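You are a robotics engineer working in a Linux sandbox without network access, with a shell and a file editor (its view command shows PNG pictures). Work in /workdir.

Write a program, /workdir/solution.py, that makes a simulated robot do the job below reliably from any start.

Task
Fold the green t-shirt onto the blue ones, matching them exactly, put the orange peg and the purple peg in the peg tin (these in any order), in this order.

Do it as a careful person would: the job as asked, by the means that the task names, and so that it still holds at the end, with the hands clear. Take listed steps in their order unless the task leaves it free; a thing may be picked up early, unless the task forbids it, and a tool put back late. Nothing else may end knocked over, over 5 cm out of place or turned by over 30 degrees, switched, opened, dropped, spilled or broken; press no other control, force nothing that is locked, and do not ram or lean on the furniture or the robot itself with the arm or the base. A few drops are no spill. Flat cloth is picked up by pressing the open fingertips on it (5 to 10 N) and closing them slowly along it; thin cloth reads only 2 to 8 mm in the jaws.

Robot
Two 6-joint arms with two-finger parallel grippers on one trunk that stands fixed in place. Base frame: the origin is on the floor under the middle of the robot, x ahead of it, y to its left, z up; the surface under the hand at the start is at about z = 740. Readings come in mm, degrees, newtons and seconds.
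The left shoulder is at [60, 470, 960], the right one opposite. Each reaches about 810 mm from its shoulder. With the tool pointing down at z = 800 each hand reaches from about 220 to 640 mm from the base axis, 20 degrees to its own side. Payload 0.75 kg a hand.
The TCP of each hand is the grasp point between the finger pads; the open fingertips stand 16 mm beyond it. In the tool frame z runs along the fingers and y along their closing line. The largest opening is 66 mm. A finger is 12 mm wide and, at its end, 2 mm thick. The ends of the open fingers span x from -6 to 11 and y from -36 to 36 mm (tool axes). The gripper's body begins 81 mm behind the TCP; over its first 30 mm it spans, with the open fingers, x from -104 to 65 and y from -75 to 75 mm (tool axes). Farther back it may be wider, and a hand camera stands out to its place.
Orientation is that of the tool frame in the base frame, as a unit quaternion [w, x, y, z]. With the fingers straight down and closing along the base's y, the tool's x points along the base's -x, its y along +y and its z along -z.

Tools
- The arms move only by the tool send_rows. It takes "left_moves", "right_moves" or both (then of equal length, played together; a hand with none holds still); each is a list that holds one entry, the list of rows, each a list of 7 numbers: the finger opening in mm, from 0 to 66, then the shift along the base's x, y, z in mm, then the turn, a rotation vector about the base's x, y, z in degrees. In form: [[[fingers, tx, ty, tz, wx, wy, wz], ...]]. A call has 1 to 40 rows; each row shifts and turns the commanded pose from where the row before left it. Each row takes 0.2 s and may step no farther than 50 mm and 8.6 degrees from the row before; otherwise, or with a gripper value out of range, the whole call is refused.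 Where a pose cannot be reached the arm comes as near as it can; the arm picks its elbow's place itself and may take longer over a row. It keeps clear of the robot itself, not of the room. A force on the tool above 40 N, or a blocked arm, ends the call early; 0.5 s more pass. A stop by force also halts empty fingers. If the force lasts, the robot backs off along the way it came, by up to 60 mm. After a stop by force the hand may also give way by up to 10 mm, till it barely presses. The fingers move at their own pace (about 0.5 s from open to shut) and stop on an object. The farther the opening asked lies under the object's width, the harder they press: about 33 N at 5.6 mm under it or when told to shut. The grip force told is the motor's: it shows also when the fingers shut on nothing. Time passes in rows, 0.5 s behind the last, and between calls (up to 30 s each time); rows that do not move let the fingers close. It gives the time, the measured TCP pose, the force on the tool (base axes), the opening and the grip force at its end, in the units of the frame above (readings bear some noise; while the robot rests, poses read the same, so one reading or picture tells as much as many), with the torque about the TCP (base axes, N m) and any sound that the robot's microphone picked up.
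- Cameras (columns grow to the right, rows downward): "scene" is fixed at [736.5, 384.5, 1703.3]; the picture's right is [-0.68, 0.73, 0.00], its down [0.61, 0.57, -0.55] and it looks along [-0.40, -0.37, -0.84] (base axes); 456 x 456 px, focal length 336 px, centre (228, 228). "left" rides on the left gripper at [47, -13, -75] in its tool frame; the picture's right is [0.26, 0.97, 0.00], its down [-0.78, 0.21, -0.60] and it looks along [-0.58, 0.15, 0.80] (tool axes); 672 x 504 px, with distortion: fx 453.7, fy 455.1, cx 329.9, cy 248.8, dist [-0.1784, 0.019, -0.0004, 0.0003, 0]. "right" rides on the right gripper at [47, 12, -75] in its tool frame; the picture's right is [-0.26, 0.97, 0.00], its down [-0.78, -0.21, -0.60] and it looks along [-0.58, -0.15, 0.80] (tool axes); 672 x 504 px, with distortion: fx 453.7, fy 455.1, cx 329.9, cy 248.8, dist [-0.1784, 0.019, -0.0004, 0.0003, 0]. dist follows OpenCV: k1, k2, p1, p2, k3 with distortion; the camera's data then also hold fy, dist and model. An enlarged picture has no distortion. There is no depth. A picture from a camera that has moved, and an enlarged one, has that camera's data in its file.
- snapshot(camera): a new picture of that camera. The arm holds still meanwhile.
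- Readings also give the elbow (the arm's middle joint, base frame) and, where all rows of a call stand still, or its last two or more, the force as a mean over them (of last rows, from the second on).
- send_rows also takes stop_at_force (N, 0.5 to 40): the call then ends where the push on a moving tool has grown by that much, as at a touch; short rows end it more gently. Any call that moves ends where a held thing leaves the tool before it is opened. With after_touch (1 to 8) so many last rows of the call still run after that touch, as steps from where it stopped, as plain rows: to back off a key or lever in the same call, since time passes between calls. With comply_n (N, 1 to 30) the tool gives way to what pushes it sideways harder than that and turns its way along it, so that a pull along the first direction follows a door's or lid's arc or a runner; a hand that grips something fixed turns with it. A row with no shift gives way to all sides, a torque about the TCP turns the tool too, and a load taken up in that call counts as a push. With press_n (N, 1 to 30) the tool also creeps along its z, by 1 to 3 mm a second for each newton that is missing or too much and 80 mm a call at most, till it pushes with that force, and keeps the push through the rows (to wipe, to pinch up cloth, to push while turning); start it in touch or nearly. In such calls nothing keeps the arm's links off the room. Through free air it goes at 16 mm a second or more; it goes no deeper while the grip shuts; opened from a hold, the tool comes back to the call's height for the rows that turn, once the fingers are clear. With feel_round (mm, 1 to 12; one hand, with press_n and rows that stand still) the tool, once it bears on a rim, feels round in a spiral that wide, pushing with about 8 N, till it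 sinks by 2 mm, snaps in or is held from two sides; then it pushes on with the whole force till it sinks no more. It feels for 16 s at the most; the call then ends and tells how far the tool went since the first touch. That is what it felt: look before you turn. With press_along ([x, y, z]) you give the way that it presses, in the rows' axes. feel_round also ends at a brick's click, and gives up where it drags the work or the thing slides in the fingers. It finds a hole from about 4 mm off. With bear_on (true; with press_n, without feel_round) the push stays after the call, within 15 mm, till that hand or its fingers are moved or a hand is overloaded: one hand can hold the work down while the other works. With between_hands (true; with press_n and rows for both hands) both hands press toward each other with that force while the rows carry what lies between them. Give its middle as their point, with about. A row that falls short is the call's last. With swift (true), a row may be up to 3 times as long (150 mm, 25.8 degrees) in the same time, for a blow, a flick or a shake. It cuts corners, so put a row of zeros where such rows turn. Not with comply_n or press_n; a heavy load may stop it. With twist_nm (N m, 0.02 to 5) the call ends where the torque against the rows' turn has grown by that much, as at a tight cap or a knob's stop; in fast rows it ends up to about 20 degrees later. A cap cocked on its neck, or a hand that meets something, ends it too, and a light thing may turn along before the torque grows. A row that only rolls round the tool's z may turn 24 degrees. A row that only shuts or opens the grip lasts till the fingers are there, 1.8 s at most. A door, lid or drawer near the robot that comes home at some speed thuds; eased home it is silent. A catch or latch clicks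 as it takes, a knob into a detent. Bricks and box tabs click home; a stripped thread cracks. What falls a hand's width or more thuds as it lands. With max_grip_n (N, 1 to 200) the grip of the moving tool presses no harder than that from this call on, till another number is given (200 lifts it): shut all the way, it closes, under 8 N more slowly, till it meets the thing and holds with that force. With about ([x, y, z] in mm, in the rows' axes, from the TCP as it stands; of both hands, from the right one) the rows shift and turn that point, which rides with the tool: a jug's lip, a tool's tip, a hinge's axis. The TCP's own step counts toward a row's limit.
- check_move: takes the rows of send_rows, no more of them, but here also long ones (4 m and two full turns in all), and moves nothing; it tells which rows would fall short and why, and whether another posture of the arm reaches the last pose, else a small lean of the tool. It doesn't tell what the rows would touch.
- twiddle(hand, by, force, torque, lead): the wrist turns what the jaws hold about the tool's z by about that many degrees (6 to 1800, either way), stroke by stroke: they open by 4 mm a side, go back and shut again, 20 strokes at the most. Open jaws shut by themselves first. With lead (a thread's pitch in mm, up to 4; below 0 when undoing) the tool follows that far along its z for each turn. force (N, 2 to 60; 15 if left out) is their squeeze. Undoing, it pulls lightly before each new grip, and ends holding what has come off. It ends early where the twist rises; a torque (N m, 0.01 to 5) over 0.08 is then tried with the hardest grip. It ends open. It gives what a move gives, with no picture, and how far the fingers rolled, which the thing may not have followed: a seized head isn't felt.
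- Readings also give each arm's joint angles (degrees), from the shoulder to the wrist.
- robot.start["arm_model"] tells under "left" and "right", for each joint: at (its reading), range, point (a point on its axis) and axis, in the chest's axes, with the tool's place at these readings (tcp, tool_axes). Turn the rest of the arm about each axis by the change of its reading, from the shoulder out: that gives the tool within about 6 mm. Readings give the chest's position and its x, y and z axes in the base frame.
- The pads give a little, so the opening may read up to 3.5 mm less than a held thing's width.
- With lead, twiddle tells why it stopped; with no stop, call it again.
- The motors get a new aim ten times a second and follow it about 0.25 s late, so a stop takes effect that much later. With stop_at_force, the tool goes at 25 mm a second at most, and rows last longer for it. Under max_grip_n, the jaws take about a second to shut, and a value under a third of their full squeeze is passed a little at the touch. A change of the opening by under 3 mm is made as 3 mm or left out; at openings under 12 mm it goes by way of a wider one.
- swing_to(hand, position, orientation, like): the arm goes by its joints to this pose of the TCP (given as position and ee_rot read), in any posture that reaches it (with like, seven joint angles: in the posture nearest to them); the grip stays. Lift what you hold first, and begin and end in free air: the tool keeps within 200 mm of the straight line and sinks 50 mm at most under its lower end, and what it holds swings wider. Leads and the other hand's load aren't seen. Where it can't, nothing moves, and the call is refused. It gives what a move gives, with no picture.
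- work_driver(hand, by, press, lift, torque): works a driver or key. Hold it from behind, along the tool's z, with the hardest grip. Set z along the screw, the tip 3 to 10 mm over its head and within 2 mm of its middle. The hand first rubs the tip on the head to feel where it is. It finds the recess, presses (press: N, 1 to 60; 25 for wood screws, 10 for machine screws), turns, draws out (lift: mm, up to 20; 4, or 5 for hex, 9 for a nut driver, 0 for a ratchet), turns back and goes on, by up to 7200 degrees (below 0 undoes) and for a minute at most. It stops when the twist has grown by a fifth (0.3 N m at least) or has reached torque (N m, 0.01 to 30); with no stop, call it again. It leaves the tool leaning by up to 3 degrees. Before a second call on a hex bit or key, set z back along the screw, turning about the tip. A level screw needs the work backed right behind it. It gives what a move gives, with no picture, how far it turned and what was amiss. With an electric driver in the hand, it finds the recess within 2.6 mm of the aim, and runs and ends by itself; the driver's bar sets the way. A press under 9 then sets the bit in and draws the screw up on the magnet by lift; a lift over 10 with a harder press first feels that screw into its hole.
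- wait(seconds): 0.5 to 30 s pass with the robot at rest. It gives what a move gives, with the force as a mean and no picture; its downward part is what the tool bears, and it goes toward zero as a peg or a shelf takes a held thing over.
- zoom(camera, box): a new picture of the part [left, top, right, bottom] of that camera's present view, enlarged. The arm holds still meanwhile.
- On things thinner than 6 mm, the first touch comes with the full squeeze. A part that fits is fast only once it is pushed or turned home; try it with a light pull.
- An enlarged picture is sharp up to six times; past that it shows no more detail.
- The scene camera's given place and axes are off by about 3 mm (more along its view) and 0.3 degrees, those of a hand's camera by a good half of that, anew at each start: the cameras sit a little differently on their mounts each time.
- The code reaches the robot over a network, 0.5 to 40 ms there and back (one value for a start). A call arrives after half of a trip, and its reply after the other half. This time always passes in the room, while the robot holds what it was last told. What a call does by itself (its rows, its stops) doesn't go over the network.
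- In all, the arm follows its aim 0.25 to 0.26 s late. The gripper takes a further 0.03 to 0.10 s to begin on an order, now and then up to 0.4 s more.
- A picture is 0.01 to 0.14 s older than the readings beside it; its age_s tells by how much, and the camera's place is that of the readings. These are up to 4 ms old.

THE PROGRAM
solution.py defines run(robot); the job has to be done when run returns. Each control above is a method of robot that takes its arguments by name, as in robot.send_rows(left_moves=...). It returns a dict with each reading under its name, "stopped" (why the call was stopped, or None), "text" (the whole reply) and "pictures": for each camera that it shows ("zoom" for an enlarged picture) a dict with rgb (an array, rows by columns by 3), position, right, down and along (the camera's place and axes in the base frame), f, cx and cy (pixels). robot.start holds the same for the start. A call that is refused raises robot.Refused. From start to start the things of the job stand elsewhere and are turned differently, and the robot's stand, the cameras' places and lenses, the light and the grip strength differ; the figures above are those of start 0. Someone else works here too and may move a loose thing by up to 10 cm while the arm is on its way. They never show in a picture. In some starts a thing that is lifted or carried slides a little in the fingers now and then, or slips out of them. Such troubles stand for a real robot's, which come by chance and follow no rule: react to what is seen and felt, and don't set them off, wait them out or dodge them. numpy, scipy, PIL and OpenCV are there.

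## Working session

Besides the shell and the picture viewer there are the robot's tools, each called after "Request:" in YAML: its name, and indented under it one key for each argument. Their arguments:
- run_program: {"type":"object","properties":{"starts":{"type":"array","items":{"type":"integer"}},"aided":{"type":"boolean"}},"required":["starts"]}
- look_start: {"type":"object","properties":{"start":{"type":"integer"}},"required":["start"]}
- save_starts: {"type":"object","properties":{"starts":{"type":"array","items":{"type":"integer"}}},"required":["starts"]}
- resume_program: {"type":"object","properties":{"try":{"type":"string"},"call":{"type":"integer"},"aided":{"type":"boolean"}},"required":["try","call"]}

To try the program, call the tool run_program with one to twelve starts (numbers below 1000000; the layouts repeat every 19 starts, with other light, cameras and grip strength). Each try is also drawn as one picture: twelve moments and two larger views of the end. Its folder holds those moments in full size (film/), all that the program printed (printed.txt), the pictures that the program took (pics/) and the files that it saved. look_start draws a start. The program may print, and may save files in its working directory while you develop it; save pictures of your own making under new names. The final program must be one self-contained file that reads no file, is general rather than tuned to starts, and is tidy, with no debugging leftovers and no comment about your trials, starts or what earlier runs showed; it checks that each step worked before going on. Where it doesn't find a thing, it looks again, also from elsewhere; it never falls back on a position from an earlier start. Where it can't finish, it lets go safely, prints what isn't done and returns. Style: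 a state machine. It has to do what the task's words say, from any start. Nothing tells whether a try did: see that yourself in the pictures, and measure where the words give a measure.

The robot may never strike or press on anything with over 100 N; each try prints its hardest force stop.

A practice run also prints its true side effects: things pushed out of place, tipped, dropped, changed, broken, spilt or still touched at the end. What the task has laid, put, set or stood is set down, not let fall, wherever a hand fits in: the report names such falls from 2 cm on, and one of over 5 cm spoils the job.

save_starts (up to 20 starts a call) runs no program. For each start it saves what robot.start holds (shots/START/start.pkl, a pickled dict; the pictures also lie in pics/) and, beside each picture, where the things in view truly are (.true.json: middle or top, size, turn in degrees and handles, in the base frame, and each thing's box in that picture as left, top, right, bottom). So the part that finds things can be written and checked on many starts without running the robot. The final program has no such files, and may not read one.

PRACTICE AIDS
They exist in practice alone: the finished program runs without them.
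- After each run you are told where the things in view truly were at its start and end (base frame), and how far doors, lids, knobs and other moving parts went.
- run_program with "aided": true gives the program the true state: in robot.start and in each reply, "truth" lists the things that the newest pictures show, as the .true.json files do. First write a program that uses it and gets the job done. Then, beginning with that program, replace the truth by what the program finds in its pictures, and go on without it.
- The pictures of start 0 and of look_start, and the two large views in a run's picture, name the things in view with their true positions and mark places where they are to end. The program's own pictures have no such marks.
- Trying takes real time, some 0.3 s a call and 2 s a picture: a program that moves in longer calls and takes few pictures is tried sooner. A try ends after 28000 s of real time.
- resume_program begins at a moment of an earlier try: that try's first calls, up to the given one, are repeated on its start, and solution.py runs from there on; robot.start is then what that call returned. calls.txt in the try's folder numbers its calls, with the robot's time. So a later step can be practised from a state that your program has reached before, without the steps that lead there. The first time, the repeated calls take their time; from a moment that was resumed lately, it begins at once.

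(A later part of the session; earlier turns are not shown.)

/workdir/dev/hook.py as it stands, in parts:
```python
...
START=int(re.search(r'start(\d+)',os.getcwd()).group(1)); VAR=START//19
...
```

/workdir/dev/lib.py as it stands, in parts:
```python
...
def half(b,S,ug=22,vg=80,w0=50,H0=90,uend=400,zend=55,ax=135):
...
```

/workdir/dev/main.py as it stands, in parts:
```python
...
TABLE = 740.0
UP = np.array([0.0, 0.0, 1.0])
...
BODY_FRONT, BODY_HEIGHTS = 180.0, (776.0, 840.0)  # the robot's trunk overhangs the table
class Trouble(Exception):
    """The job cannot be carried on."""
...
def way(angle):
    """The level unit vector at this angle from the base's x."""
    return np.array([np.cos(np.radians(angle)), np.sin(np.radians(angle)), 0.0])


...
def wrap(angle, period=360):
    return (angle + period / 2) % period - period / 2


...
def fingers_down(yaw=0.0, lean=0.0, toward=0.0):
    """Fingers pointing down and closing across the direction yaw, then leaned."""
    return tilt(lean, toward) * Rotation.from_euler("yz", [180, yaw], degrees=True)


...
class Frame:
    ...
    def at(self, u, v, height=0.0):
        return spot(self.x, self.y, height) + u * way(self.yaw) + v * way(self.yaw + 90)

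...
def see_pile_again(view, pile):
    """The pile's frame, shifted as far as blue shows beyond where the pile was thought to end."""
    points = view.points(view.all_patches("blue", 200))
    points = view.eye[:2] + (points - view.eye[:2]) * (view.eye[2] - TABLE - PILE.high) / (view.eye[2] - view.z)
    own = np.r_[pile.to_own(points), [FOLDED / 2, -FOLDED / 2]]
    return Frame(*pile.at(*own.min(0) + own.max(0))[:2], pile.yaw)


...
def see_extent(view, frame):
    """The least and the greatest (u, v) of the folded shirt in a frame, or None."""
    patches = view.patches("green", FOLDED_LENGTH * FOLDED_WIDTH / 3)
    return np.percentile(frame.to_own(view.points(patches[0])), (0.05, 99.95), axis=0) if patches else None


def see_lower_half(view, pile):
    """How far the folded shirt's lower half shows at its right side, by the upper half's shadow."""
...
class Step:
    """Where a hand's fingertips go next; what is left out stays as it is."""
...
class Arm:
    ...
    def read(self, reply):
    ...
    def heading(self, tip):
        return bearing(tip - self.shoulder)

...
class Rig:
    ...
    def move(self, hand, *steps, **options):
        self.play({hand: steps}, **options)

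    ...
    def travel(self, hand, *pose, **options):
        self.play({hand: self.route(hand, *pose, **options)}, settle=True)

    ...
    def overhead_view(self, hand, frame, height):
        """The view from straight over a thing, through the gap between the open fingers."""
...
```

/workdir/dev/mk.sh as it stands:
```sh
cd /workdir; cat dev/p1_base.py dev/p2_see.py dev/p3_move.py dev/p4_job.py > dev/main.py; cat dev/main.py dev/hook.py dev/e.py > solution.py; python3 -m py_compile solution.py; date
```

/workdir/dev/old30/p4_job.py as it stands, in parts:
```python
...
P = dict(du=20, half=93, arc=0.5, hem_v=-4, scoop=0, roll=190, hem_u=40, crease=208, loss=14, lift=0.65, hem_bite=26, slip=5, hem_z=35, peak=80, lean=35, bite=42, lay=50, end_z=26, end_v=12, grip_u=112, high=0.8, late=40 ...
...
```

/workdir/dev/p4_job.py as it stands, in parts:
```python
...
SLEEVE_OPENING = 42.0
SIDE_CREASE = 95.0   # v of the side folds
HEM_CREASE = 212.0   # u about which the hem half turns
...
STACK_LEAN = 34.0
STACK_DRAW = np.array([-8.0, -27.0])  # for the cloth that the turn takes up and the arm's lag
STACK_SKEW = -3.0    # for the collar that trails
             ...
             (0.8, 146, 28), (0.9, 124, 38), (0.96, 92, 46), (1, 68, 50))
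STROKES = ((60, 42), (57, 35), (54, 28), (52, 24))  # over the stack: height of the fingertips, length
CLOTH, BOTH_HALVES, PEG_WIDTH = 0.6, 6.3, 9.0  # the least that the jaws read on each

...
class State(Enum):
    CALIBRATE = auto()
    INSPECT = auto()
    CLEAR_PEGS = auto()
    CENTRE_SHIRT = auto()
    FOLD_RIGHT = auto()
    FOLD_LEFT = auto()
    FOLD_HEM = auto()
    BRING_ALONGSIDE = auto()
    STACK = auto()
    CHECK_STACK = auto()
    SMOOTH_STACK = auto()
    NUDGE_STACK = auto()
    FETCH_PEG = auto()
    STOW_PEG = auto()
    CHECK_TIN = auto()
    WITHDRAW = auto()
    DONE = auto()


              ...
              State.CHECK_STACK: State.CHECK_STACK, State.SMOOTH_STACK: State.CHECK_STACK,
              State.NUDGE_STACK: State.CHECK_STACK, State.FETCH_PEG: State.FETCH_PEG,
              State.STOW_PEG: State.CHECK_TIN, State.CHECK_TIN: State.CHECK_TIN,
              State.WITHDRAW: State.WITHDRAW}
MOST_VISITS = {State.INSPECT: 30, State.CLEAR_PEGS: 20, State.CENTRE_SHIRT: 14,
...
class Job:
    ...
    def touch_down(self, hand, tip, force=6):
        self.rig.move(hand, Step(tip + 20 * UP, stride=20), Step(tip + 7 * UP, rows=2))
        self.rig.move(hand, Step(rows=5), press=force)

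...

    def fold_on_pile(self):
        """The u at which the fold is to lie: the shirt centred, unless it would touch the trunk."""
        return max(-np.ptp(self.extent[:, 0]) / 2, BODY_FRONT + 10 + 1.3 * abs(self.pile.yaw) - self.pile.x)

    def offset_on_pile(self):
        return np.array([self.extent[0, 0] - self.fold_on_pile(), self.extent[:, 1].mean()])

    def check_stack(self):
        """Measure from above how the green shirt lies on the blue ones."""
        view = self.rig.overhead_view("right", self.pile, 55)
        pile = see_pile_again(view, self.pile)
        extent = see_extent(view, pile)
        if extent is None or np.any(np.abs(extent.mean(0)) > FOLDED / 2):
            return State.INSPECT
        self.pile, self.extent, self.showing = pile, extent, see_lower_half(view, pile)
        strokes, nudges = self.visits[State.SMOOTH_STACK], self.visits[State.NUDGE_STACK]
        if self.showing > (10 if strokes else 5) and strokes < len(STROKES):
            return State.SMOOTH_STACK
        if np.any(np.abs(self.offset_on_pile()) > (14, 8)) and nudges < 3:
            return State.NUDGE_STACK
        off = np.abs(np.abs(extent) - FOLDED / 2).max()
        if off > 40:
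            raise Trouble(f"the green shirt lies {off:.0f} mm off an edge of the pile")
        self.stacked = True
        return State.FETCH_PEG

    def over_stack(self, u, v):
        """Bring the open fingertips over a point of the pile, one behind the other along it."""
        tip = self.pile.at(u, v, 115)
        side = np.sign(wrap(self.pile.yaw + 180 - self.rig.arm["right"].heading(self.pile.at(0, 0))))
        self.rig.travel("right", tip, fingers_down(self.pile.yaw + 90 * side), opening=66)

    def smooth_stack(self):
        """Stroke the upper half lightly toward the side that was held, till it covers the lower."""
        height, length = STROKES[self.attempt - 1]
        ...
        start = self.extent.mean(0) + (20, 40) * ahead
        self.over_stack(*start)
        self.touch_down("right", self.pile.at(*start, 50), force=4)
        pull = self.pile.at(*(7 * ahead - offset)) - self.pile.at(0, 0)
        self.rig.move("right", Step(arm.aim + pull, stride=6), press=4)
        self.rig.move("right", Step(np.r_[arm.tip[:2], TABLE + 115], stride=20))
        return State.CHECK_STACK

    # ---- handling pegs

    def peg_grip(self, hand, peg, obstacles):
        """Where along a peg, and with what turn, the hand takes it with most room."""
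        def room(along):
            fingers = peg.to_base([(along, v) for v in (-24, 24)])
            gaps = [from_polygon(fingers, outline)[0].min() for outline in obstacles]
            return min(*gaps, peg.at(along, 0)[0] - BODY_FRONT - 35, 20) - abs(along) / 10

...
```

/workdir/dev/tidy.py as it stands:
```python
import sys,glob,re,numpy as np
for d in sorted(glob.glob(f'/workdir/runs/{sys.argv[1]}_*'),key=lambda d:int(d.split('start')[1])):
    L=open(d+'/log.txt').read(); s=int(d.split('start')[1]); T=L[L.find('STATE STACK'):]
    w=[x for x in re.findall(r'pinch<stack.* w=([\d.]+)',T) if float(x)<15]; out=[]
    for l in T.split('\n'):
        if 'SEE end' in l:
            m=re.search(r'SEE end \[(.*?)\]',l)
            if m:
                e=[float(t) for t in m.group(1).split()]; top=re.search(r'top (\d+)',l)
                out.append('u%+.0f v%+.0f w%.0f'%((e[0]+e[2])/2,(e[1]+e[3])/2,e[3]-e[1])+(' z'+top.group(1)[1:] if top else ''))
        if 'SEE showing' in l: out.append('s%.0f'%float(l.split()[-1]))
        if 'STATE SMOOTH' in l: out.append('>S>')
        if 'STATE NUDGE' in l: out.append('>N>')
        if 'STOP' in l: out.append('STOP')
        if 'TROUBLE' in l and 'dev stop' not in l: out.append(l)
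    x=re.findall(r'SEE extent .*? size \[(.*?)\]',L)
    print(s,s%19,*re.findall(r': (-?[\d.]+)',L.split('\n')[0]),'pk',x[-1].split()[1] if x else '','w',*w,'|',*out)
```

View /workdir/pics/v.png

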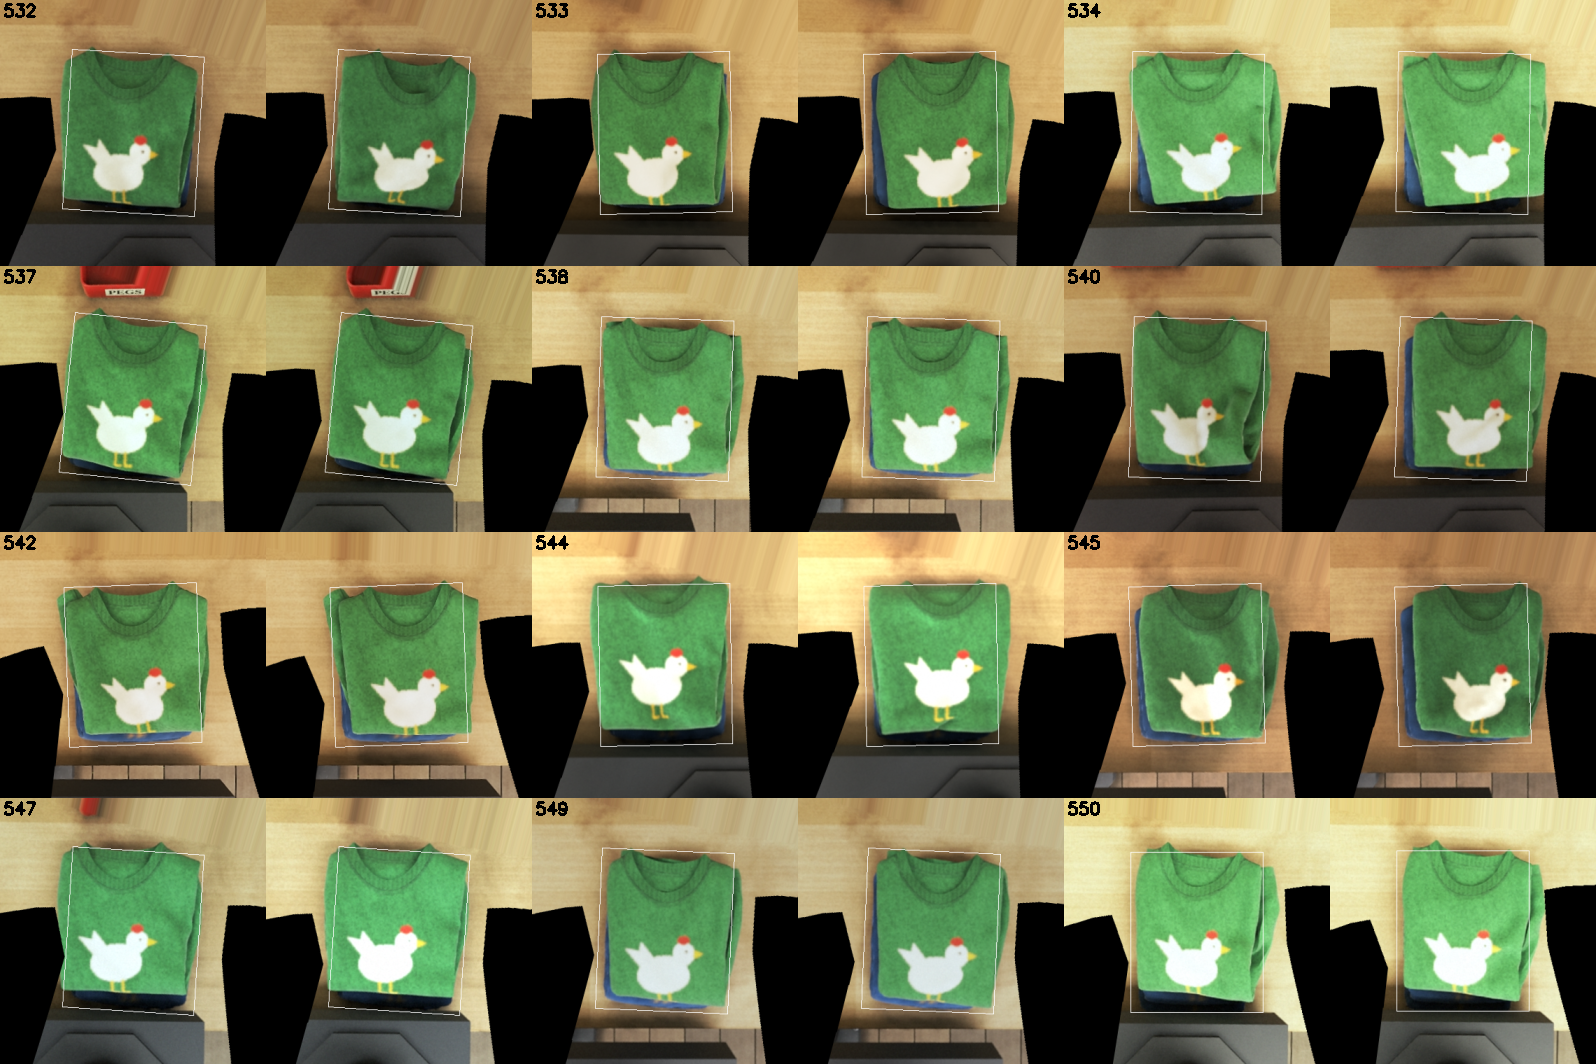

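```bash
cd /workdir; cp -r dev dev_old44 2>/dev/null; python3 - <<'E'
import re
p='dev/p4_job.py'; s=open(p).read()
s=s.replace("STROKES = ((60, 42), (57, 35), (54, 28), (52, 24))  # over the stack: height of the fingertips, length\n","SMOOTH_AT, SMOOTH_INSIDE, SMOOTH_EXTRA = -20.0, 30.0, 2.0\n")
s=s.replace("    NUDGE_STACK = auto()\n","")
s=s.replace("""              State.NUDGE_STACK: State.CHECK_STACK, State.FETCH_PEG: State.FETCH_PEG,
              State.STOW_PEG: State.CHECK_TIN, State.CHECK_TIN: State.CHECK_TIN,
              State.WITHDRAW: State.WITHDRAW}""","""              State.FETCH_PEG: State.FETCH_PEG, State.STOW_PEG: State.CHECK_TIN,
              State.CHECK_TIN: State.CHECK_TIN, State.WITHDRAW: State.WITHDRAW}""")
a=s.index("    def fold_on_pile(self):"); b=s.index("    # ---- handling pegs")
s=s[:a]+'''    def fold_on_pile(self):
        """The u at which the fold is to lie: the shirt centred, unless it would touch the trunk."""
        return max(-np.ptp(self.extent[:, 0]) / 2, BODY_FRONT + 10 + 1.3 * abs(self.pile.yaw) - self.pile.x)

    def check_stack(self):
        """Measure from above how the green shirt lies on the blue ones."""
        view = self.rig.overhead_view("right", self.pile, 55)
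        pile = see_pile_again(view, self.pile)
        extent = see_extent(view, pile)
        if extent is None or np.any(np.abs(extent.mean(0)) > FOLDED / 2):
            return State.INSPECT
        self.pile, self.extent, self.showing = pile, extent, see_lower_half(view, pile)
        strokes = self.visits[State.SMOOTH_STACK]
        if strokes == 0 or (self.showing > 10 and strokes < 3):
            return State.SMOOTH_STACK
        off = np.abs(np.abs(extent) - FOLDED / 2).max()
        if off > 40:
            raise Trouble(f"the green shirt lies {off:.0f} mm off an edge of the pile")
        self.stacked = True
        return State.FETCH_PEG

    def smooth_stack(self):
        """Press the upper half flat at the side that was held, and draw it over the lower half."""
        pile, arm = self.pile, self.rig.arm["right"]
        start = pile.at(SMOOTH_AT, self.extent[0, 1] + self.showing + SMOOTH_INSIDE, 50)
        side = np.sign(wrap(pile.yaw + 180 - arm.heading(pile.at(0, 0))))
        self.rig.travel("right", start + 65 * UP, fingers_down(pile.yaw + 90 * side), opening=66)
        self.touch_down("right", start, force=4)
        self.rig.move("right", Step(arm.aim + (self.showing + SMOOTH_EXTRA) * way(pile.yaw - 90), stride=6),
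                      press=4)
        self.rig.move("right", Step(np.r_[arm.tip[:2], TABLE + 115], stride=20))
        return State.CHECK_STACK

'''+s[b:]
s=s.replace("SIDE_CREASE = 95.0","SIDE_CREASE = 92.0").replace("np.array([-8.0, -27.0])","np.array([-10.0, -25.0])")
open(p,'w').write(s)
E
cat > dev/e.py <<'E'
def setup():
    k=[551,552,553,556,557,559,561,563,564,566,568,569].index(START)%2
    P.update(SMOOTH_AT=(-25,5)[k])
E
sh dev/mk.sh; python3 -m pyflakes dev/main.py; timeout 500 python3 dev/fake.py 0 2>&1 | tail -5
```

```text
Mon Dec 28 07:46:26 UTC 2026
python3.13: No module named pyflakes
```

Request:
run_program:
  starts: [551,552,553,556,557,559,561,563,564,566,568,569]
  aided: true

```text
start 551: the program ran to its end; ended at 344 s after 184 calls; force stops 0; side effects: none; picture: runs/045_start551/film.png
truly, at the start (base frame, mm): green t-shirt middle [413.0, -20.0, 742.0], its own corners (two of the hem, then the upper outer ends) [[182.0, -187.0, 742.0], [182.0, 146.0, 742.0], [528.0, 232.0, 743.0], [528.0, -272.0, 743.0]], the middle of its top edge [616.0, -20.0, 742.0], 100% lying open; orange peg middle [314.0, 396.0, 748.0], turned 149.0 degrees; wash tin top [575.0, -424.0, 744.0], turned -77.0 degrees; purple peg middle [386.0, 224.0, 748.0], turned -138.0 degrees; peg tin middle [575.0, -424.0, 762.0], turned -77.0 degrees; folded blue t-shirt middle [295.0, -439.0, 771.0], turned -93.0 degrees; folded blue t-shirt middle [293.0, -439.0, 750.0], turned -96.0 degrees; potted basil middle [797.0, -710.0, 822.0], turned -90.0 degrees
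truly, at the end (base frame, mm): green t-shirt middle [295.0, -431.0, 797.0], its own corners (two of the hem, then the upper outer ends) [[397.0, -390.0, 787.0], [382.0, -498.0, 786.0], [326.0, -389.0, 794.0], [319.0, -450.0, 790.0]], the middle of its top edge [397.0, -436.0, 796.0], 24% lying open; orange peg middle [561.0, -425.0, 752.0], turned -85.0 degrees; wash tin top [571.0, -425.0, 744.0], turned -81.0 degrees; purple peg middle [590.0, -426.0, 752.0], turned 99.0 degrees; peg tin middle [571.0, -425.0, 762.0], turned -81.0 degrees; folded blue t-shirt middle [295.0, -439.0, 771.0], turned -93.0 degrees; folded blue t-shirt middle [293.0, -439.0, 750.0], turned -96.0 degrees; potted basil middle [797.0, -710.0, 822.0], turned -90.0 degrees

start 552: the program ran to its end; ended at 364 s after 200 calls; force stops 0; side effects: none; picture: runs/045_start552/film.png
truly, at the start (base frame, mm): green t-shirt middle [424.0, -20.0, 742.0], its own corners (two of the hem, then the upper outer ends) [[193.0, -187.0, 742.0], [193.0, 146.0, 742.0], [539.0, 232.0, 743.0], [538.0, -272.0, 743.0]], the middle of its top edge [627.0, -20.0, 742.0], 100% lying open; orange peg middle [333.0, 308.0, 748.0], turned -90.0 degrees; purple peg middle [605.0, 288.0, 748.0], turned -101.0 degrees; folded blue t-shirt middle [307.0, -436.0, 771.0], turned -89.0 degrees; folded blue t-shirt middle [305.0, -433.0, 750.0], turned -91.0 degrees; peg tin middle [569.0, -369.0, 762.0], turned -101.0 degrees
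truly, at the end (base frame, mm): green t-shirt middle [305.0, -430.0, 796.0], its own corners (two of the hem, then the upper outer ends) [[409.0, -374.0, 787.0], [392.0, -483.0, 793.0], [341.0, -375.0, 797.0], [337.0, -457.0, 791.0]], the middle of its top edge [410.0, -425.0, 793.0], 25% lying open; orange peg middle [579.0, -375.0, 752.0], turned 77.0 degrees; wash tin top [569.0, -369.0, 744.0], turned -101.0 degrees; purple peg middle [560.0, -370.0, 752.0], turned 78.0 degrees; peg tin middle [569.0, -369.0, 762.0], turned -101.0 degrees; folded blue t-shirt middle [307.0, -436.0, 771.0], turned -89.0 degrees; folded blue t-shirt middle [305.0, -433.0, 750.0], turned -91.0 degrees; potted basil middle [797.0, -710.0, 822.0], turned -90.0 degrees

start 553: the program ran to its end; ended at 316 s after 181 calls; force stops 0; side effects: none; picture: runs/045_start553/film.png
truly, at the start (base frame, mm): green t-shirt middle [413.0, -20.0, 742.0], its own corners (two of the hem, then the upper outer ends) [[182.0, -187.0, 742.0], [182.0, 146.0, 742.0], [528.0, 232.0, 743.0], [528.0, -272.0, 743.0]], the middle of its top edge [616.0, -20.0, 742.0], 100% lying open; orange peg middle [287.0, 395.0, 748.0], turned 141.0 degrees; wash tin top [592.0, -334.0, 744.0], turned -86.0 degrees; purple peg middle [367.0, 300.0, 748.0], turned -8.0 degrees
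truly, at the end (base frame, mm): green t-shirt middle [308.0, -426.0, 794.0], its own corners (two of the hem, then the upper outer ends) [[417.0, -361.0, 782.0], [396.0, -503.0, 787.0], [351.0, -376.0, 796.0], [336.0, -453.0, 790.0]], the middle of its top edge [407.0, -432.0, 788.0], 26% lying open; orange peg middle [577.0, -336.0, 752.0], turned -92.0 degrees; wash tin top [589.0, -334.0, 744.0], turned -89.0 degrees; purple peg middle [610.0, -338.0, 752.0], turned -91.0 degrees; folded blue t-shirt middle [295.0, -422.0, 771.0], turned -92.0 degrees; peg tin middle [589.0, -334.0, 762.0], turned -89.0 degrees

start 556: the program ran to its end; ended at 419 s after 233 calls; force stops 0; side effects: none; picture: runs/045_start556/film.png
truly, at the start (base frame, mm): green t-shirt middle [413.0, -120.0, 742.0], its own corners (two of the hem, then the upper outer ends) [[181.0, -287.0, 742.0], [182.0, 46.0, 742.0], [528.0, 132.0, 743.0], [528.0, -373.0, 743.0]], the middle of its top edge [616.0, -120.0, 742.0], 100% lying open; orange peg middle [336.0, 382.0, 748.0], turned -137.0 degrees; wash tin top [509.0, -520.0, 744.0], turned -89.0 degrees; purple peg middle [229.0, 132.0, 748.0], turned -179.0 degrees; peg tin middle [509.0, -520.0, 762.0], turned -89.0 degrees; folded blue t-shirt middle [299.0, -535.0, 771.0], turned -96.0 degrees; folded blue t-shirt middle [297.0, -537.0, 750.0], turned -98.0 degrees
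truly, at the end (base frame, mm): green t-shirt middle [299.0, -561.0, 792.0], its own corners (two of the hem, then the upper outer ends) [[373.0, -500.0, 788.0], [367.0, -635.0, 786.0], [339.0, -493.0, 796.0], [341.0, -595.0, 790.0]], the middle of its top edge [415.0, -558.0, 778.0], 28% lying open; orange peg middle [499.0, -523.0, 752.0], turned 89.0 degrees; wash tin top [509.0, -520.0, 744.0], turned -89.0 degrees; purple peg middle [517.0, -516.0, 752.0], turned -92.0 degrees; folded blue t-shirt middle [299.0, -535.0, 771.0], turned -96.0 degrees; folded blue t-shirt middle [297.0, -537.0, 750.0], turned -98.0 degrees; peg tin middle [509.0, -520.0, 762.0], turned -89.0 degrees

start 557: the program ran to its end; ended at 403 s after 231 calls; force stops 0; side effects: none; picture: runs/045_start557/film.png
truly, at the start (base frame, mm): green t-shirt middle [463.0, -120.0, 742.0], its own corners (two of the hem, then the upper outer ends) [[231.0, -287.0, 742.0], [232.0, 46.0, 742.0], [578.0, 132.0, 743.0], [578.0, -373.0, 743.0]], the middle of its top edge [666.0, -120.0, 742.0], 100% lying open; orange peg middle [288.0, 130.0, 748.0], turned 6.0 degrees; wash tin top [663.0, -448.0, 744.0], turned -58.0 degrees; purple peg middle [430.0, 161.0, 748.0], turned -80.0 degrees; folded blue t-shirt middle [345.0, -565.0, 771.0], turned -92.0 degrees; folded blue t-shirt middle [344.0, -564.0, 750.0], turned -94.0 degrees; peg tin middle [663.0, -448.0, 762.0], turned -58.0 degrees
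truly, at the end (base frame, mm): green t-shirt middle [349.0, -569.0, 795.0], its own corners (two of the hem, then the upper outer ends) [[451.0, -514.0, 787.0], [436.0, -625.0, 793.0], [387.0, -522.0, 788.0], [370.0, -587.0, 790.0]], the middle of its top edge [453.0, -571.0, 796.0], 26% lying open; orange peg middle [679.0, -443.0, 752.0], turned -69.0 degrees; wash tin top [659.0, -452.0, 744.0], turned -61.0 degrees; purple peg middle [650.0, -458.0, 752.0], turned 118.0 degrees; folded blue t-shirt middle [345.0, -565.0, 771.0], turned -92.0 degrees; folded blue t-shirt middle [344.0, -564.0, 750.0], turned -94.0 degrees; peg tin middle [659.0, -452.0, 762.0], turned -61.0 degrees; potted basil middle [847.0, -810.0, 822.0], turned -90.0 degrees

start 559: the program ran to its end; ended at 397 s after 234 calls; force stops 0; side effects: none; picture: runs/045_start559/film.png
truly, at the start (base frame, mm): green t-shirt middle [413.0, -20.0, 742.0], its own corners (two of the hem, then the upper outer ends) [[181.0, -187.0, 742.0], [182.0, 146.0, 742.0], [528.0, 232.0, 743.0], [528.0, -273.0, 743.0]], the middle of its top edge [616.0, -20.0, 742.0], 100% lying open; orange peg middle [311.0, 220.0, 748.0], turned 22.0 degrees; wash tin top [560.0, -358.0, 744.0], turned -89.0 degrees; purple peg middle [409.0, 325.0, 748.0], turned -80.0 degrees; folded blue t-shirt middle [304.0, -436.0, 771.0], turned -93.0 degrees; folded blue t-shirt middle [303.0, -436.0, 750.0], turned -96.0 degrees; peg tin middle [560.0, -358.0, 762.0], turned -89.0 degrees
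truly, at the end (base frame, mm): green t-shirt middle [309.0, -455.0, 795.0], its own corners (two of the hem, then the upper outer ends) [[401.0, -411.0, 787.0], [376.0, -540.0, 784.0], [349.0, -386.0, 798.0], [331.0, -497.0, 791.0]], the middle of its top edge [419.0, -456.0, 787.0], 26% lying open; orange peg middle [540.0, -357.0, 752.0], turned -93.0 degrees; wash tin top [561.0, -358.0, 744.0], turned -90.0 degrees; purple peg middle [573.0, -359.0, 752.0], turned 90.0 degrees; folded blue t-shirt middle [304.0, -437.0, 771.0], turned -93.0 degrees; folded blue t-shirt middle [303.0, -436.0, 750.0], turned -96.0 degrees; peg tin middle [561.0, -358.0, 762.0], turned -90.0 degrees

start 561: the program ran to its end; ended at 345 s after 182 calls; force stops 0; side effects: none; picture: runs/045_start561/film.png
truly, at the start (base frame, mm): green t-shirt middle [440.0, -49.0, 742.0], its own corners (two of the hem, then the upper outer ends) [[204.0, -209.0, 742.0], [214.0, 124.0, 742.0], [562.0, 199.0, 743.0], [547.0, -305.0, 743.0]], the middle of its top edge [643.0, -55.0, 742.0], 100% lying open; orange peg middle [319.0, 309.0, 748.0], turned 98.0 degrees; wash tin top [670.0, -386.0, 744.0], turned -96.0 degrees; purple peg middle [525.0, 334.0, 748.0], turned -103.0 degrees; folded blue t-shirt middle [346.0, -473.0, 771.0], turned -88.0 degrees; folded blue t-shirt middle [345.0, -470.0, 750.0], turned -91.0 degrees
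truly, at the end (base frame, mm): green t-shirt middle [338.0, -472.0, 796.0], its own corners (two of the hem, then the upper outer ends) [[440.0, -427.0, 789.0], [421.0, -510.0, 794.0], [379.0, -397.0, 799.0], [364.0, -499.0, 798.0]], the middle of its top edge [444.0, -476.0, 789.0], 25% lying open; orange peg middle [690.0, -394.0, 752.0], turned -90.0 degrees; wash tin top [664.0, -385.0, 744.0], turned -96.0 degrees; purple peg middle [658.0, -390.0, 752.0], turned 85.0 degrees; folded blue t-shirt middle [346.0, -473.0, 771.0], turned -88.0 degrees; folded blue t-shirt middle [345.0, -470.0, 750.0], turned -91.0 degrees; peg tin middle [664.0, -385.0, 762.0], turned -96.0 degrees

start 563: the program ran to its end; ended at 371 s after 216 calls; force stops 0; side effects: none; picture: runs/045_start563/film.png
truly, at the start (base frame, mm): green t-shirt middle [413.0, -20.0, 742.0], its own corners (two of the hem, then the upper outer ends) [[182.0, -187.0, 742.0], [182.0, 146.0, 742.0], [528.0, 232.0, 743.0], [528.0, -272.0, 743.0]], the middle of its top edge [616.0, -20.0, 742.0], 100% lying open; orange peg middle [284.0, 188.0, 748.0], turned 148.0 degrees; purple peg middle [538.0, 329.0, 748.0], turned 50.0 degrees; folded blue t-shirt middle [295.0, -390.0, 771.0], turned -89.0 degrees; folded blue t-shirt middle [293.0, -387.0, 750.0], turned -92.0 degrees; peg tin middle [559.0, -361.0, 762.0], turned -90.0 degrees
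truly, at the end (base frame, mm): green t-shirt middle [301.0, -389.0, 795.0], its own corners (two of the hem, then the upper outer ends) [[370.0, -332.0, 786.0], [384.0, -447.0, 787.0], [341.0, -328.0, 797.0], [339.0, -448.0, 797.0]], the middle of its top edge [410.0, -379.0, 784.0], 26% lying open; orange peg middle [568.0, -365.0, 752.0], turned -92.0 degrees; wash tin top [559.0, -361.0, 744.0], turned -90.0 degrees; purple peg middle [544.0, -358.0, 752.0], turned -96.0 degrees; peg tin middle [559.0, -361.0, 762.0], turned -90.0 degrees; folded blue t-shirt middle [295.0, -390.0, 771.0], turned -89.0 degrees; folded blue t-shirt middle [293.0, -387.0, 750.0], turned -92.0 degrees; potted basil middle [797.0, -710.0, 822.0], turned -90.0 degrees

start 564: the program ran to its end; ended at 402 s after 226 calls; force stops 0; side effects: none; picture: runs/045_start564/film.png
truly, at the start (base frame, mm): green t-shirt middle [485.0, -169.0, 742.0], its own corners (two of the hem, then the upper outer ends) [[250.0, -330.0, 742.0], [257.0, 2.0, 742.0], [606.0, 80.0, 743.0], [594.0, -424.0, 743.0]], the middle of its top edge [688.0, -174.0, 742.0], 100% lying open; orange peg middle [401.0, 99.0, 748.0], turned 128.0 degrees; wash tin top [652.0, -477.0, 744.0], turned -83.0 degrees; purple peg middle [359.0, 218.0, 748.0], turned -62.0 degrees; folded blue t-shirt middle [358.0, -564.0, 771.0], turned -89.0 degrees; folded blue t-shirt middle [356.0, -561.0, 750.0], turned -91.0 degrees
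truly, at the end (base frame, mm): green t-shirt middle [357.0, -574.0, 794.0], its own corners (two of the hem, then the upper outer ends) [[452.0, -512.0, 788.0], [440.0, -605.0, 790.0], [393.0, -523.0, 796.0], [384.0, -597.0, 791.0]], the middle of its top edge [466.0, -567.0, 788.0], 27% lying open; orange peg middle [632.0, -482.0, 752.0], turned -87.0 degrees; wash tin top [647.0, -478.0, 744.0], turned -85.0 degrees; purple peg middle [659.0, -479.0, 752.0], turned 96.0 degrees; folded blue t-shirt middle [358.0, -565.0, 771.0], turned -89.0 degrees; folded blue t-shirt middle [356.0, -561.0, 750.0], turned -91.0 degrees; peg tin middle [647.0, -478.0, 762.0], turned -85.0 degrees

start 566: the program ran to its end; ended at 344 s after 197 calls; force stops 0; side effects: none; picture: runs/045_start566/film.png
truly, at the start (base frame, mm): green t-shirt middle [413.0, -120.0, 742.0], its own corners (two of the hem, then the upper outer ends) [[181.0, -287.0, 742.0], [182.0, 46.0, 742.0], [528.0, 132.0, 743.0], [528.0, -373.0, 743.0]], the middle of its top edge [616.0, -120.0, 742.0], 100% lying open; orange peg middle [354.0, 138.0, 748.0], turned -2.0 degrees; wash tin top [532.0, -481.0, 744.0], turned -78.0 degrees; purple peg middle [423.0, 241.0, 748.0], turned -148.0 degrees; folded blue t-shirt middle [295.0, -513.0, 771.0], turned -93.0 degrees; folded blue t-shirt middle [293.0, -513.0, 750.0], turned -96.0 degrees; peg tin middle [532.0, -481.0, 762.0], turned -78.0 degrees
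truly, at the end (base frame, mm): green t-shirt middle [310.0, -513.0, 796.0], its own corners (two of the hem, then the upper outer ends) [[415.0, -462.0, 785.0], [379.0, -577.0, 787.0], [352.0, -446.0, 791.0], [341.0, -536.0, 791.0]], the middle of its top edge [414.0, -519.0, 788.0], 24% lying open; orange peg middle [540.0, -479.0, 752.0], turned -77.0 degrees; wash tin top [532.0, -481.0, 744.0], turned -78.0 degrees; purple peg middle [518.0, -483.0, 752.0], turned 99.0 degrees; folded blue t-shirt middle [295.0, -513.0, 771.0], turned -94.0 degrees; folded blue t-shirt middle [293.0, -513.0, 750.0], turned -96.0 degrees; peg tin middle [532.0, -481.0, 762.0], turned -78.0 degrees

start 568: the program ran to its end; ended at 334 s after 187 calls; force stops 0; side effects: none; picture: runs/045_start568/film.png
truly, at the start (base frame, mm): green t-shirt middle [480.0, -72.0, 742.0], its own corners (two of the hem, then the upper outer ends) [[240.0, -226.0, 742.0], [258.0, 107.0, 742.0], [604.0, 173.0, 743.0], [582.0, -329.0, 743.0]], the middle of its top edge [683.0, -82.0, 742.0], 100% lying open; orange peg middle [267.0, 279.0, 748.0], turned 96.0 degrees; wash tin top [620.0, -440.0, 744.0], turned -79.0 degrees; purple peg middle [433.0, 344.0, 748.0], turned 36.0 degrees
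truly, at the end (base frame, mm): green t-shirt middle [345.0, -530.0, 795.0], its own corners (two of the hem, then the upper outer ends) [[447.0, -460.0, 787.0], [432.0, -593.0, 800.0], [376.0, -467.0, 797.0], [380.0, -558.0, 791.0]], the middle of its top edge [449.0, -525.0, 794.0], 26% lying open; orange peg middle [636.0, -441.0, 752.0], turned -83.0 degrees; wash tin top [615.0, -442.0, 744.0], turned -81.0 degrees; purple peg middle [605.0, -445.0, 752.0], turned -82.0 degrees; peg tin middle [615.0, -442.0, 762.0], turned -81.0 degrees; folded blue t-shirt middle [342.0, -512.0, 771.0], turned -93.0 degrees; folded blue t-shirt middle [341.0, -511.0, 750.0], turned -96.0 degrees

start 569: the program ran to its end; ended at 406 s after 231 calls; force stops 0; side effects: none; picture: runs/045_start569/film.png
truly, at the start (base frame, mm): green t-shirt middle [413.0, -70.0, 742.0], its own corners (two of the hem, then the upper outer ends) [[181.0, -237.0, 742.0], [182.0, 96.0, 742.0], [528.0, 182.0, 743.0], [528.0, -323.0, 743.0]], the middle of its top edge [616.0, -70.0, 742.0], 100% lying open; orange peg middle [290.0, 143.0, 748.0], turned -10.0 degrees; wash tin top [564.0, -460.0, 744.0], turned -86.0 degrees; purple peg middle [454.0, 206.0, 748.0], turned 23.0 degrees; folded blue t-shirt middle [299.0, -485.0, 771.0], turned -90.0 degrees; folded blue t-shirt middle [283.0, -481.0, 750.0], turned -92.0 degrees; peg tin middle [564.0, -460.0, 762.0], turned -86.0 degrees
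truly, at the end (base frame, mm): green t-shirt middle [306.0, -509.0, 794.0], its own corners (two of the hem, then the upper outer ends) [[409.0, -456.0, 787.0], [385.0, -585.0, 772.0], [338.0, -449.0, 801.0], [333.0, -524.0, 794.0]], the middle of its top edge [412.0, -506.0, 790.0], 26% lying open; orange peg middle [578.0, -460.0, 752.0], turned -87.0 degrees; wash tin top [567.0, -459.0, 744.0], turned -87.0 degrees; purple peg middle [558.0, -459.0, 752.0], turned -88.0 degrees; peg tin middle [567.0, -459.0, 762.0], turned -87.0 degrees; folded blue t-shirt middle [299.0, -485.0, 771.0], turned -90.0 degrees; folded blue t-shirt middle [283.0, -481.0, 750.0], turned -92.0 degrees; potted basil middle [797.0, -760.0, 822.0], turned -90.0 degrees
```

```bash
cd /workdir; python3 dev/tidy.py 045; python3 dev/endm.py 045; python3 dev/hemo.py 045; python3 dev/seq.py 045 - 266x6 extent:-1 end:0 end:-1
```

```text
551 0 -25 pk 171. w 6.7 | u+6 v+8 w186 z20 s9 >S> u+7 v+3 w186 z18 s6
552 1 5 pk 176. w 8.0 | u+4 v+4 w186 z19 s6 >S> u+4 v+2 w187 z20 s5
553 2 -25 pk 188. w 7.8 | u+19 v-4 w197 z24 s8 >S> u+18 v-7 w198 z18 s6
556 5 5 pk 186. w 7.2 | u+6 v-8 w204 z24 s22 >S> u+6 v-18 w200 z19 s13 >S> u+4 v-22 w199 z19 s0
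557 6 -25 pk 182. w 6.6 | u+10 v-4 w191 z24 s7 >S> u+11 v-8 w191 z21 s0
559 8 5 pk 168. w 7.7 | u+8 v+6 w189 z28 s17 >S> u+8 v-6 w189 z24 s16 >S> u+8 v-16 w188 z22 s15 >S> u+11 v-23 w186 z22 s12
561 10 -25 pk 170. w 7.0 | u-0 v+2 w183 z21 s8 >S> u-1 v+0 w182 z17 s6
563 12 5 pk 177. w 7.6 | u+10 v+4 w184 z26 s7 >S> u+12 v+2 w187 z21 s8
564 13 -25 pk 174. w 6.8 | u+4 v+0 w194 z27 s17 >S> u+6 v-8 w192 z16 s13 >S> u+8 v-14 w189 z15 s10
566 15 5 pk 165. w 6.7 | u+24 v+2 w180 z31 s13 >S> u+26 v-4 w179 z18 s9
568 17 -25 pk 175. w 7.0 | u+6 v+0 w200 z23 s20 >S> u+6 v-10 w199 z22 s13 >S> u+9 v-15 w196 z20 s6
569 18 5 pk 176. w 8.5 | u+9 v-2 w201 z24 s19 >S> u+14 v-14 w201 z19 s16 >S> u+16 v-22 w193 z20 s12 >S> u+18 v-28 w183 z20 s0
551 over n,r,f,l [-12  -8  10   6] size [227 187] yaw L,R,N,rect [  1  -7 -10  -2] fill 0.75 nearx 190.78141345968498 dc [0 8] top 818.0 pile err [ 4.  4. -0.]
552 over n,r,f,l [-1 -2  4  3] size [231 189] yaw L,R,N,rect [ 2 -5 -5 -4] fill 0.78 nearx 195.10042298692093 dc [-2  6] top 820.0 pile err [-3.  1.  0.]
553 over n,r,f,l [-21   6   7   4] size [215 199] yaw L,R,N,rect [ 5 -2 -2  0] fill 0.78 nearx 199.24352715030437 dc [13 -4] top 818.0 pile err [-5.  6.  0.]
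556 over n,r,f,l [  6  29  -1 -16] size [235 202] yaw L,R,N,rect [10  1 10 10] fill 0.90 nearx 182.61115531620914 dc [  0 -26] top 819.0 pile err [-8.  2. -0.]
557 over n,r,f,l [-16   9   7  -6] size [220 192] yaw L,R,N,rect [ 2 -4 -3 -1] fill 0.77 nearx 246.25368671331722 dc [ 4 -4] top 821.0 pile err [0. 0. 0.]
559 over n,r,f,l [-24  16  16 -18] size [221 187] yaw L,R,N,rect [ 6 -6  1  0] fill 0.88 nearx 212.86303486489663 dc [  5 -18] top 822.0 pile err [9. 5. 1.]
561 over n,r,f,l [-11  -9   5   3] size [223 183] yaw L,R,N,rect [ 4 -2  4  0] fill 0.77 nearx 242.21078574422506 dc [-8  1] top 817.0 pile err [8. 6. 1.]
563 over n,r,f,l [-12  -7  11   6] size [227 188] yaw L,R,N,rect [5 2 4 2] fill 0.90 nearx 191.6808585936588 dc [6 1] top 821.0 pile err [-0.  5.  0.]
564 over n,r,f,l [-16   6   8  -4] size [221 190] yaw L,R,N,rect [ 4 -3  1  1] fill 0.89 nearx 258.70360739735486 dc [-1 -9] top 815.0 pile err [4. 8. 1.]
566 over n,r,f,l [-17   1   9  -9] size [221 181] yaw L,R,N,rect [ 4 -4  0  0] fill 0.74 nearx 195.39152762908083 dc [15  0] top 818.0 pile err [-14.  -0.  -0.]
568 over n,r,f,l [-14  17   7  -9] size [222 198] yaw L,R,N,rect [11 -1  6  3] fill 0.76 nearx 243.47322069758263 dc [  3 -18] top 820.0 pile err [ 1.  2. -0.]
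569 over n,r,f,l [-12  21  14 -25] size [231 185] yaw L,R,N,rect [ 1 -5 -6 -6] fill 0.89 nearx 196.218362083935 dc [  7 -24] top 820.0 pile err [-7.  5. -0.]
mean [-12.6   6.5   8.1  -5.4   4.5  -2.9  -0.    0.2] sd [ 7.8 11.7  4.3  9.8  2.9  2.7  5.2  3.8]
045 551  0 land -8 w [68.0, 94.0] scene err  +7 drift  +3 tips-est  -6 hem-tips  +6 sep  88 off H  +4 X  +4 E -13 gap 112  98 109 top 820 6.7
045 552  1 land -8 w [69.0, 93.0] scene err  +6 drift  +1 tips-est  -8 hem-tips  -4 sep  87 off H  -6 X  -4 E  -6 gap 106  99 110 top 819 8.0
045 553  2 land -8 w [76.0, 99.0] scene err  +3 drift  +6 tips-est -10 hem-tips  +0 sep  94 off H -12 X -12 E  -4 gap 128 119 144 top 824 7.8
045 556  5 land -8 w [71.0, 85.0] scene err  -3 drift  -2 tips-est  -4 hem-tips  +1 sep 101 off H  -4 X  -1 E -17 gap 127 115 139 top 824 7.2
045 557  6 land -8 w [72.0, 94.0] scene err  +4 drift  +0 tips-est  -8 hem-tips  +0 sep  94 off H  -4 X  -2 E  -2 gap 108 102 111 top 824 6.6
045 559  8 land -8 w [67.0, 88.0] scene err  +6 drift  +0 tips-est  -2 hem-tips  +2 sep  90 off H  +6 X  +4 E -24 gap 109 107 128 top 828 7.7
045 561 10 land -8 w [71.0, 87.0] scene err  +3 drift  +0 tips-est  -6 hem-tips  -2 sep  96 off H  -5 X  -6 E  +4 gap  85  75  84 top 821 7.0
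045 563 12 land -8 w [63.0, 86.0] scene err +10 drift  +6 tips-est  -6 hem-tips  +1 sep  72 off H  -1 X  -0 E -12 gap  94  89 116 top 826 7.6
045 564 13 land -8 w [73.0, 93.0] scene err +18 drift  +5 tips-est  -6 hem-tips -10 sep  89 off H  -4 X  -4 E  +0 gap 102  82  89 top 827 6.8
045 566 15 land -8 w [66.0, 83.0] scene err  -7 drift  -2 tips-est  -5 hem-tips  +6 sep  91 off H  -3 X  -2 E  -6 gap 106 110 118 top 831 6.7
045 568 17 land -8 w [76.0, 91.0] scene err  -6 drift  -9 tips-est  -7 hem-tips  -4 sep  99 off H  -8 X  -9 E  -6 gap 110 126 125 top 823 7.0
045 569 18 land -8 w [72.0, 92.0] scene err  +9 drift  +0 tips-est  -2 hem-tips  -1 sep  95 off H  +6 X  +6 E -23 gap 117 121 139 top 824 8.5
[ 4.3  0.7  2.1 -0.4  5.4 -6.8] [ 6.6  4.   2.2  4.4  5.3 12.6]
```

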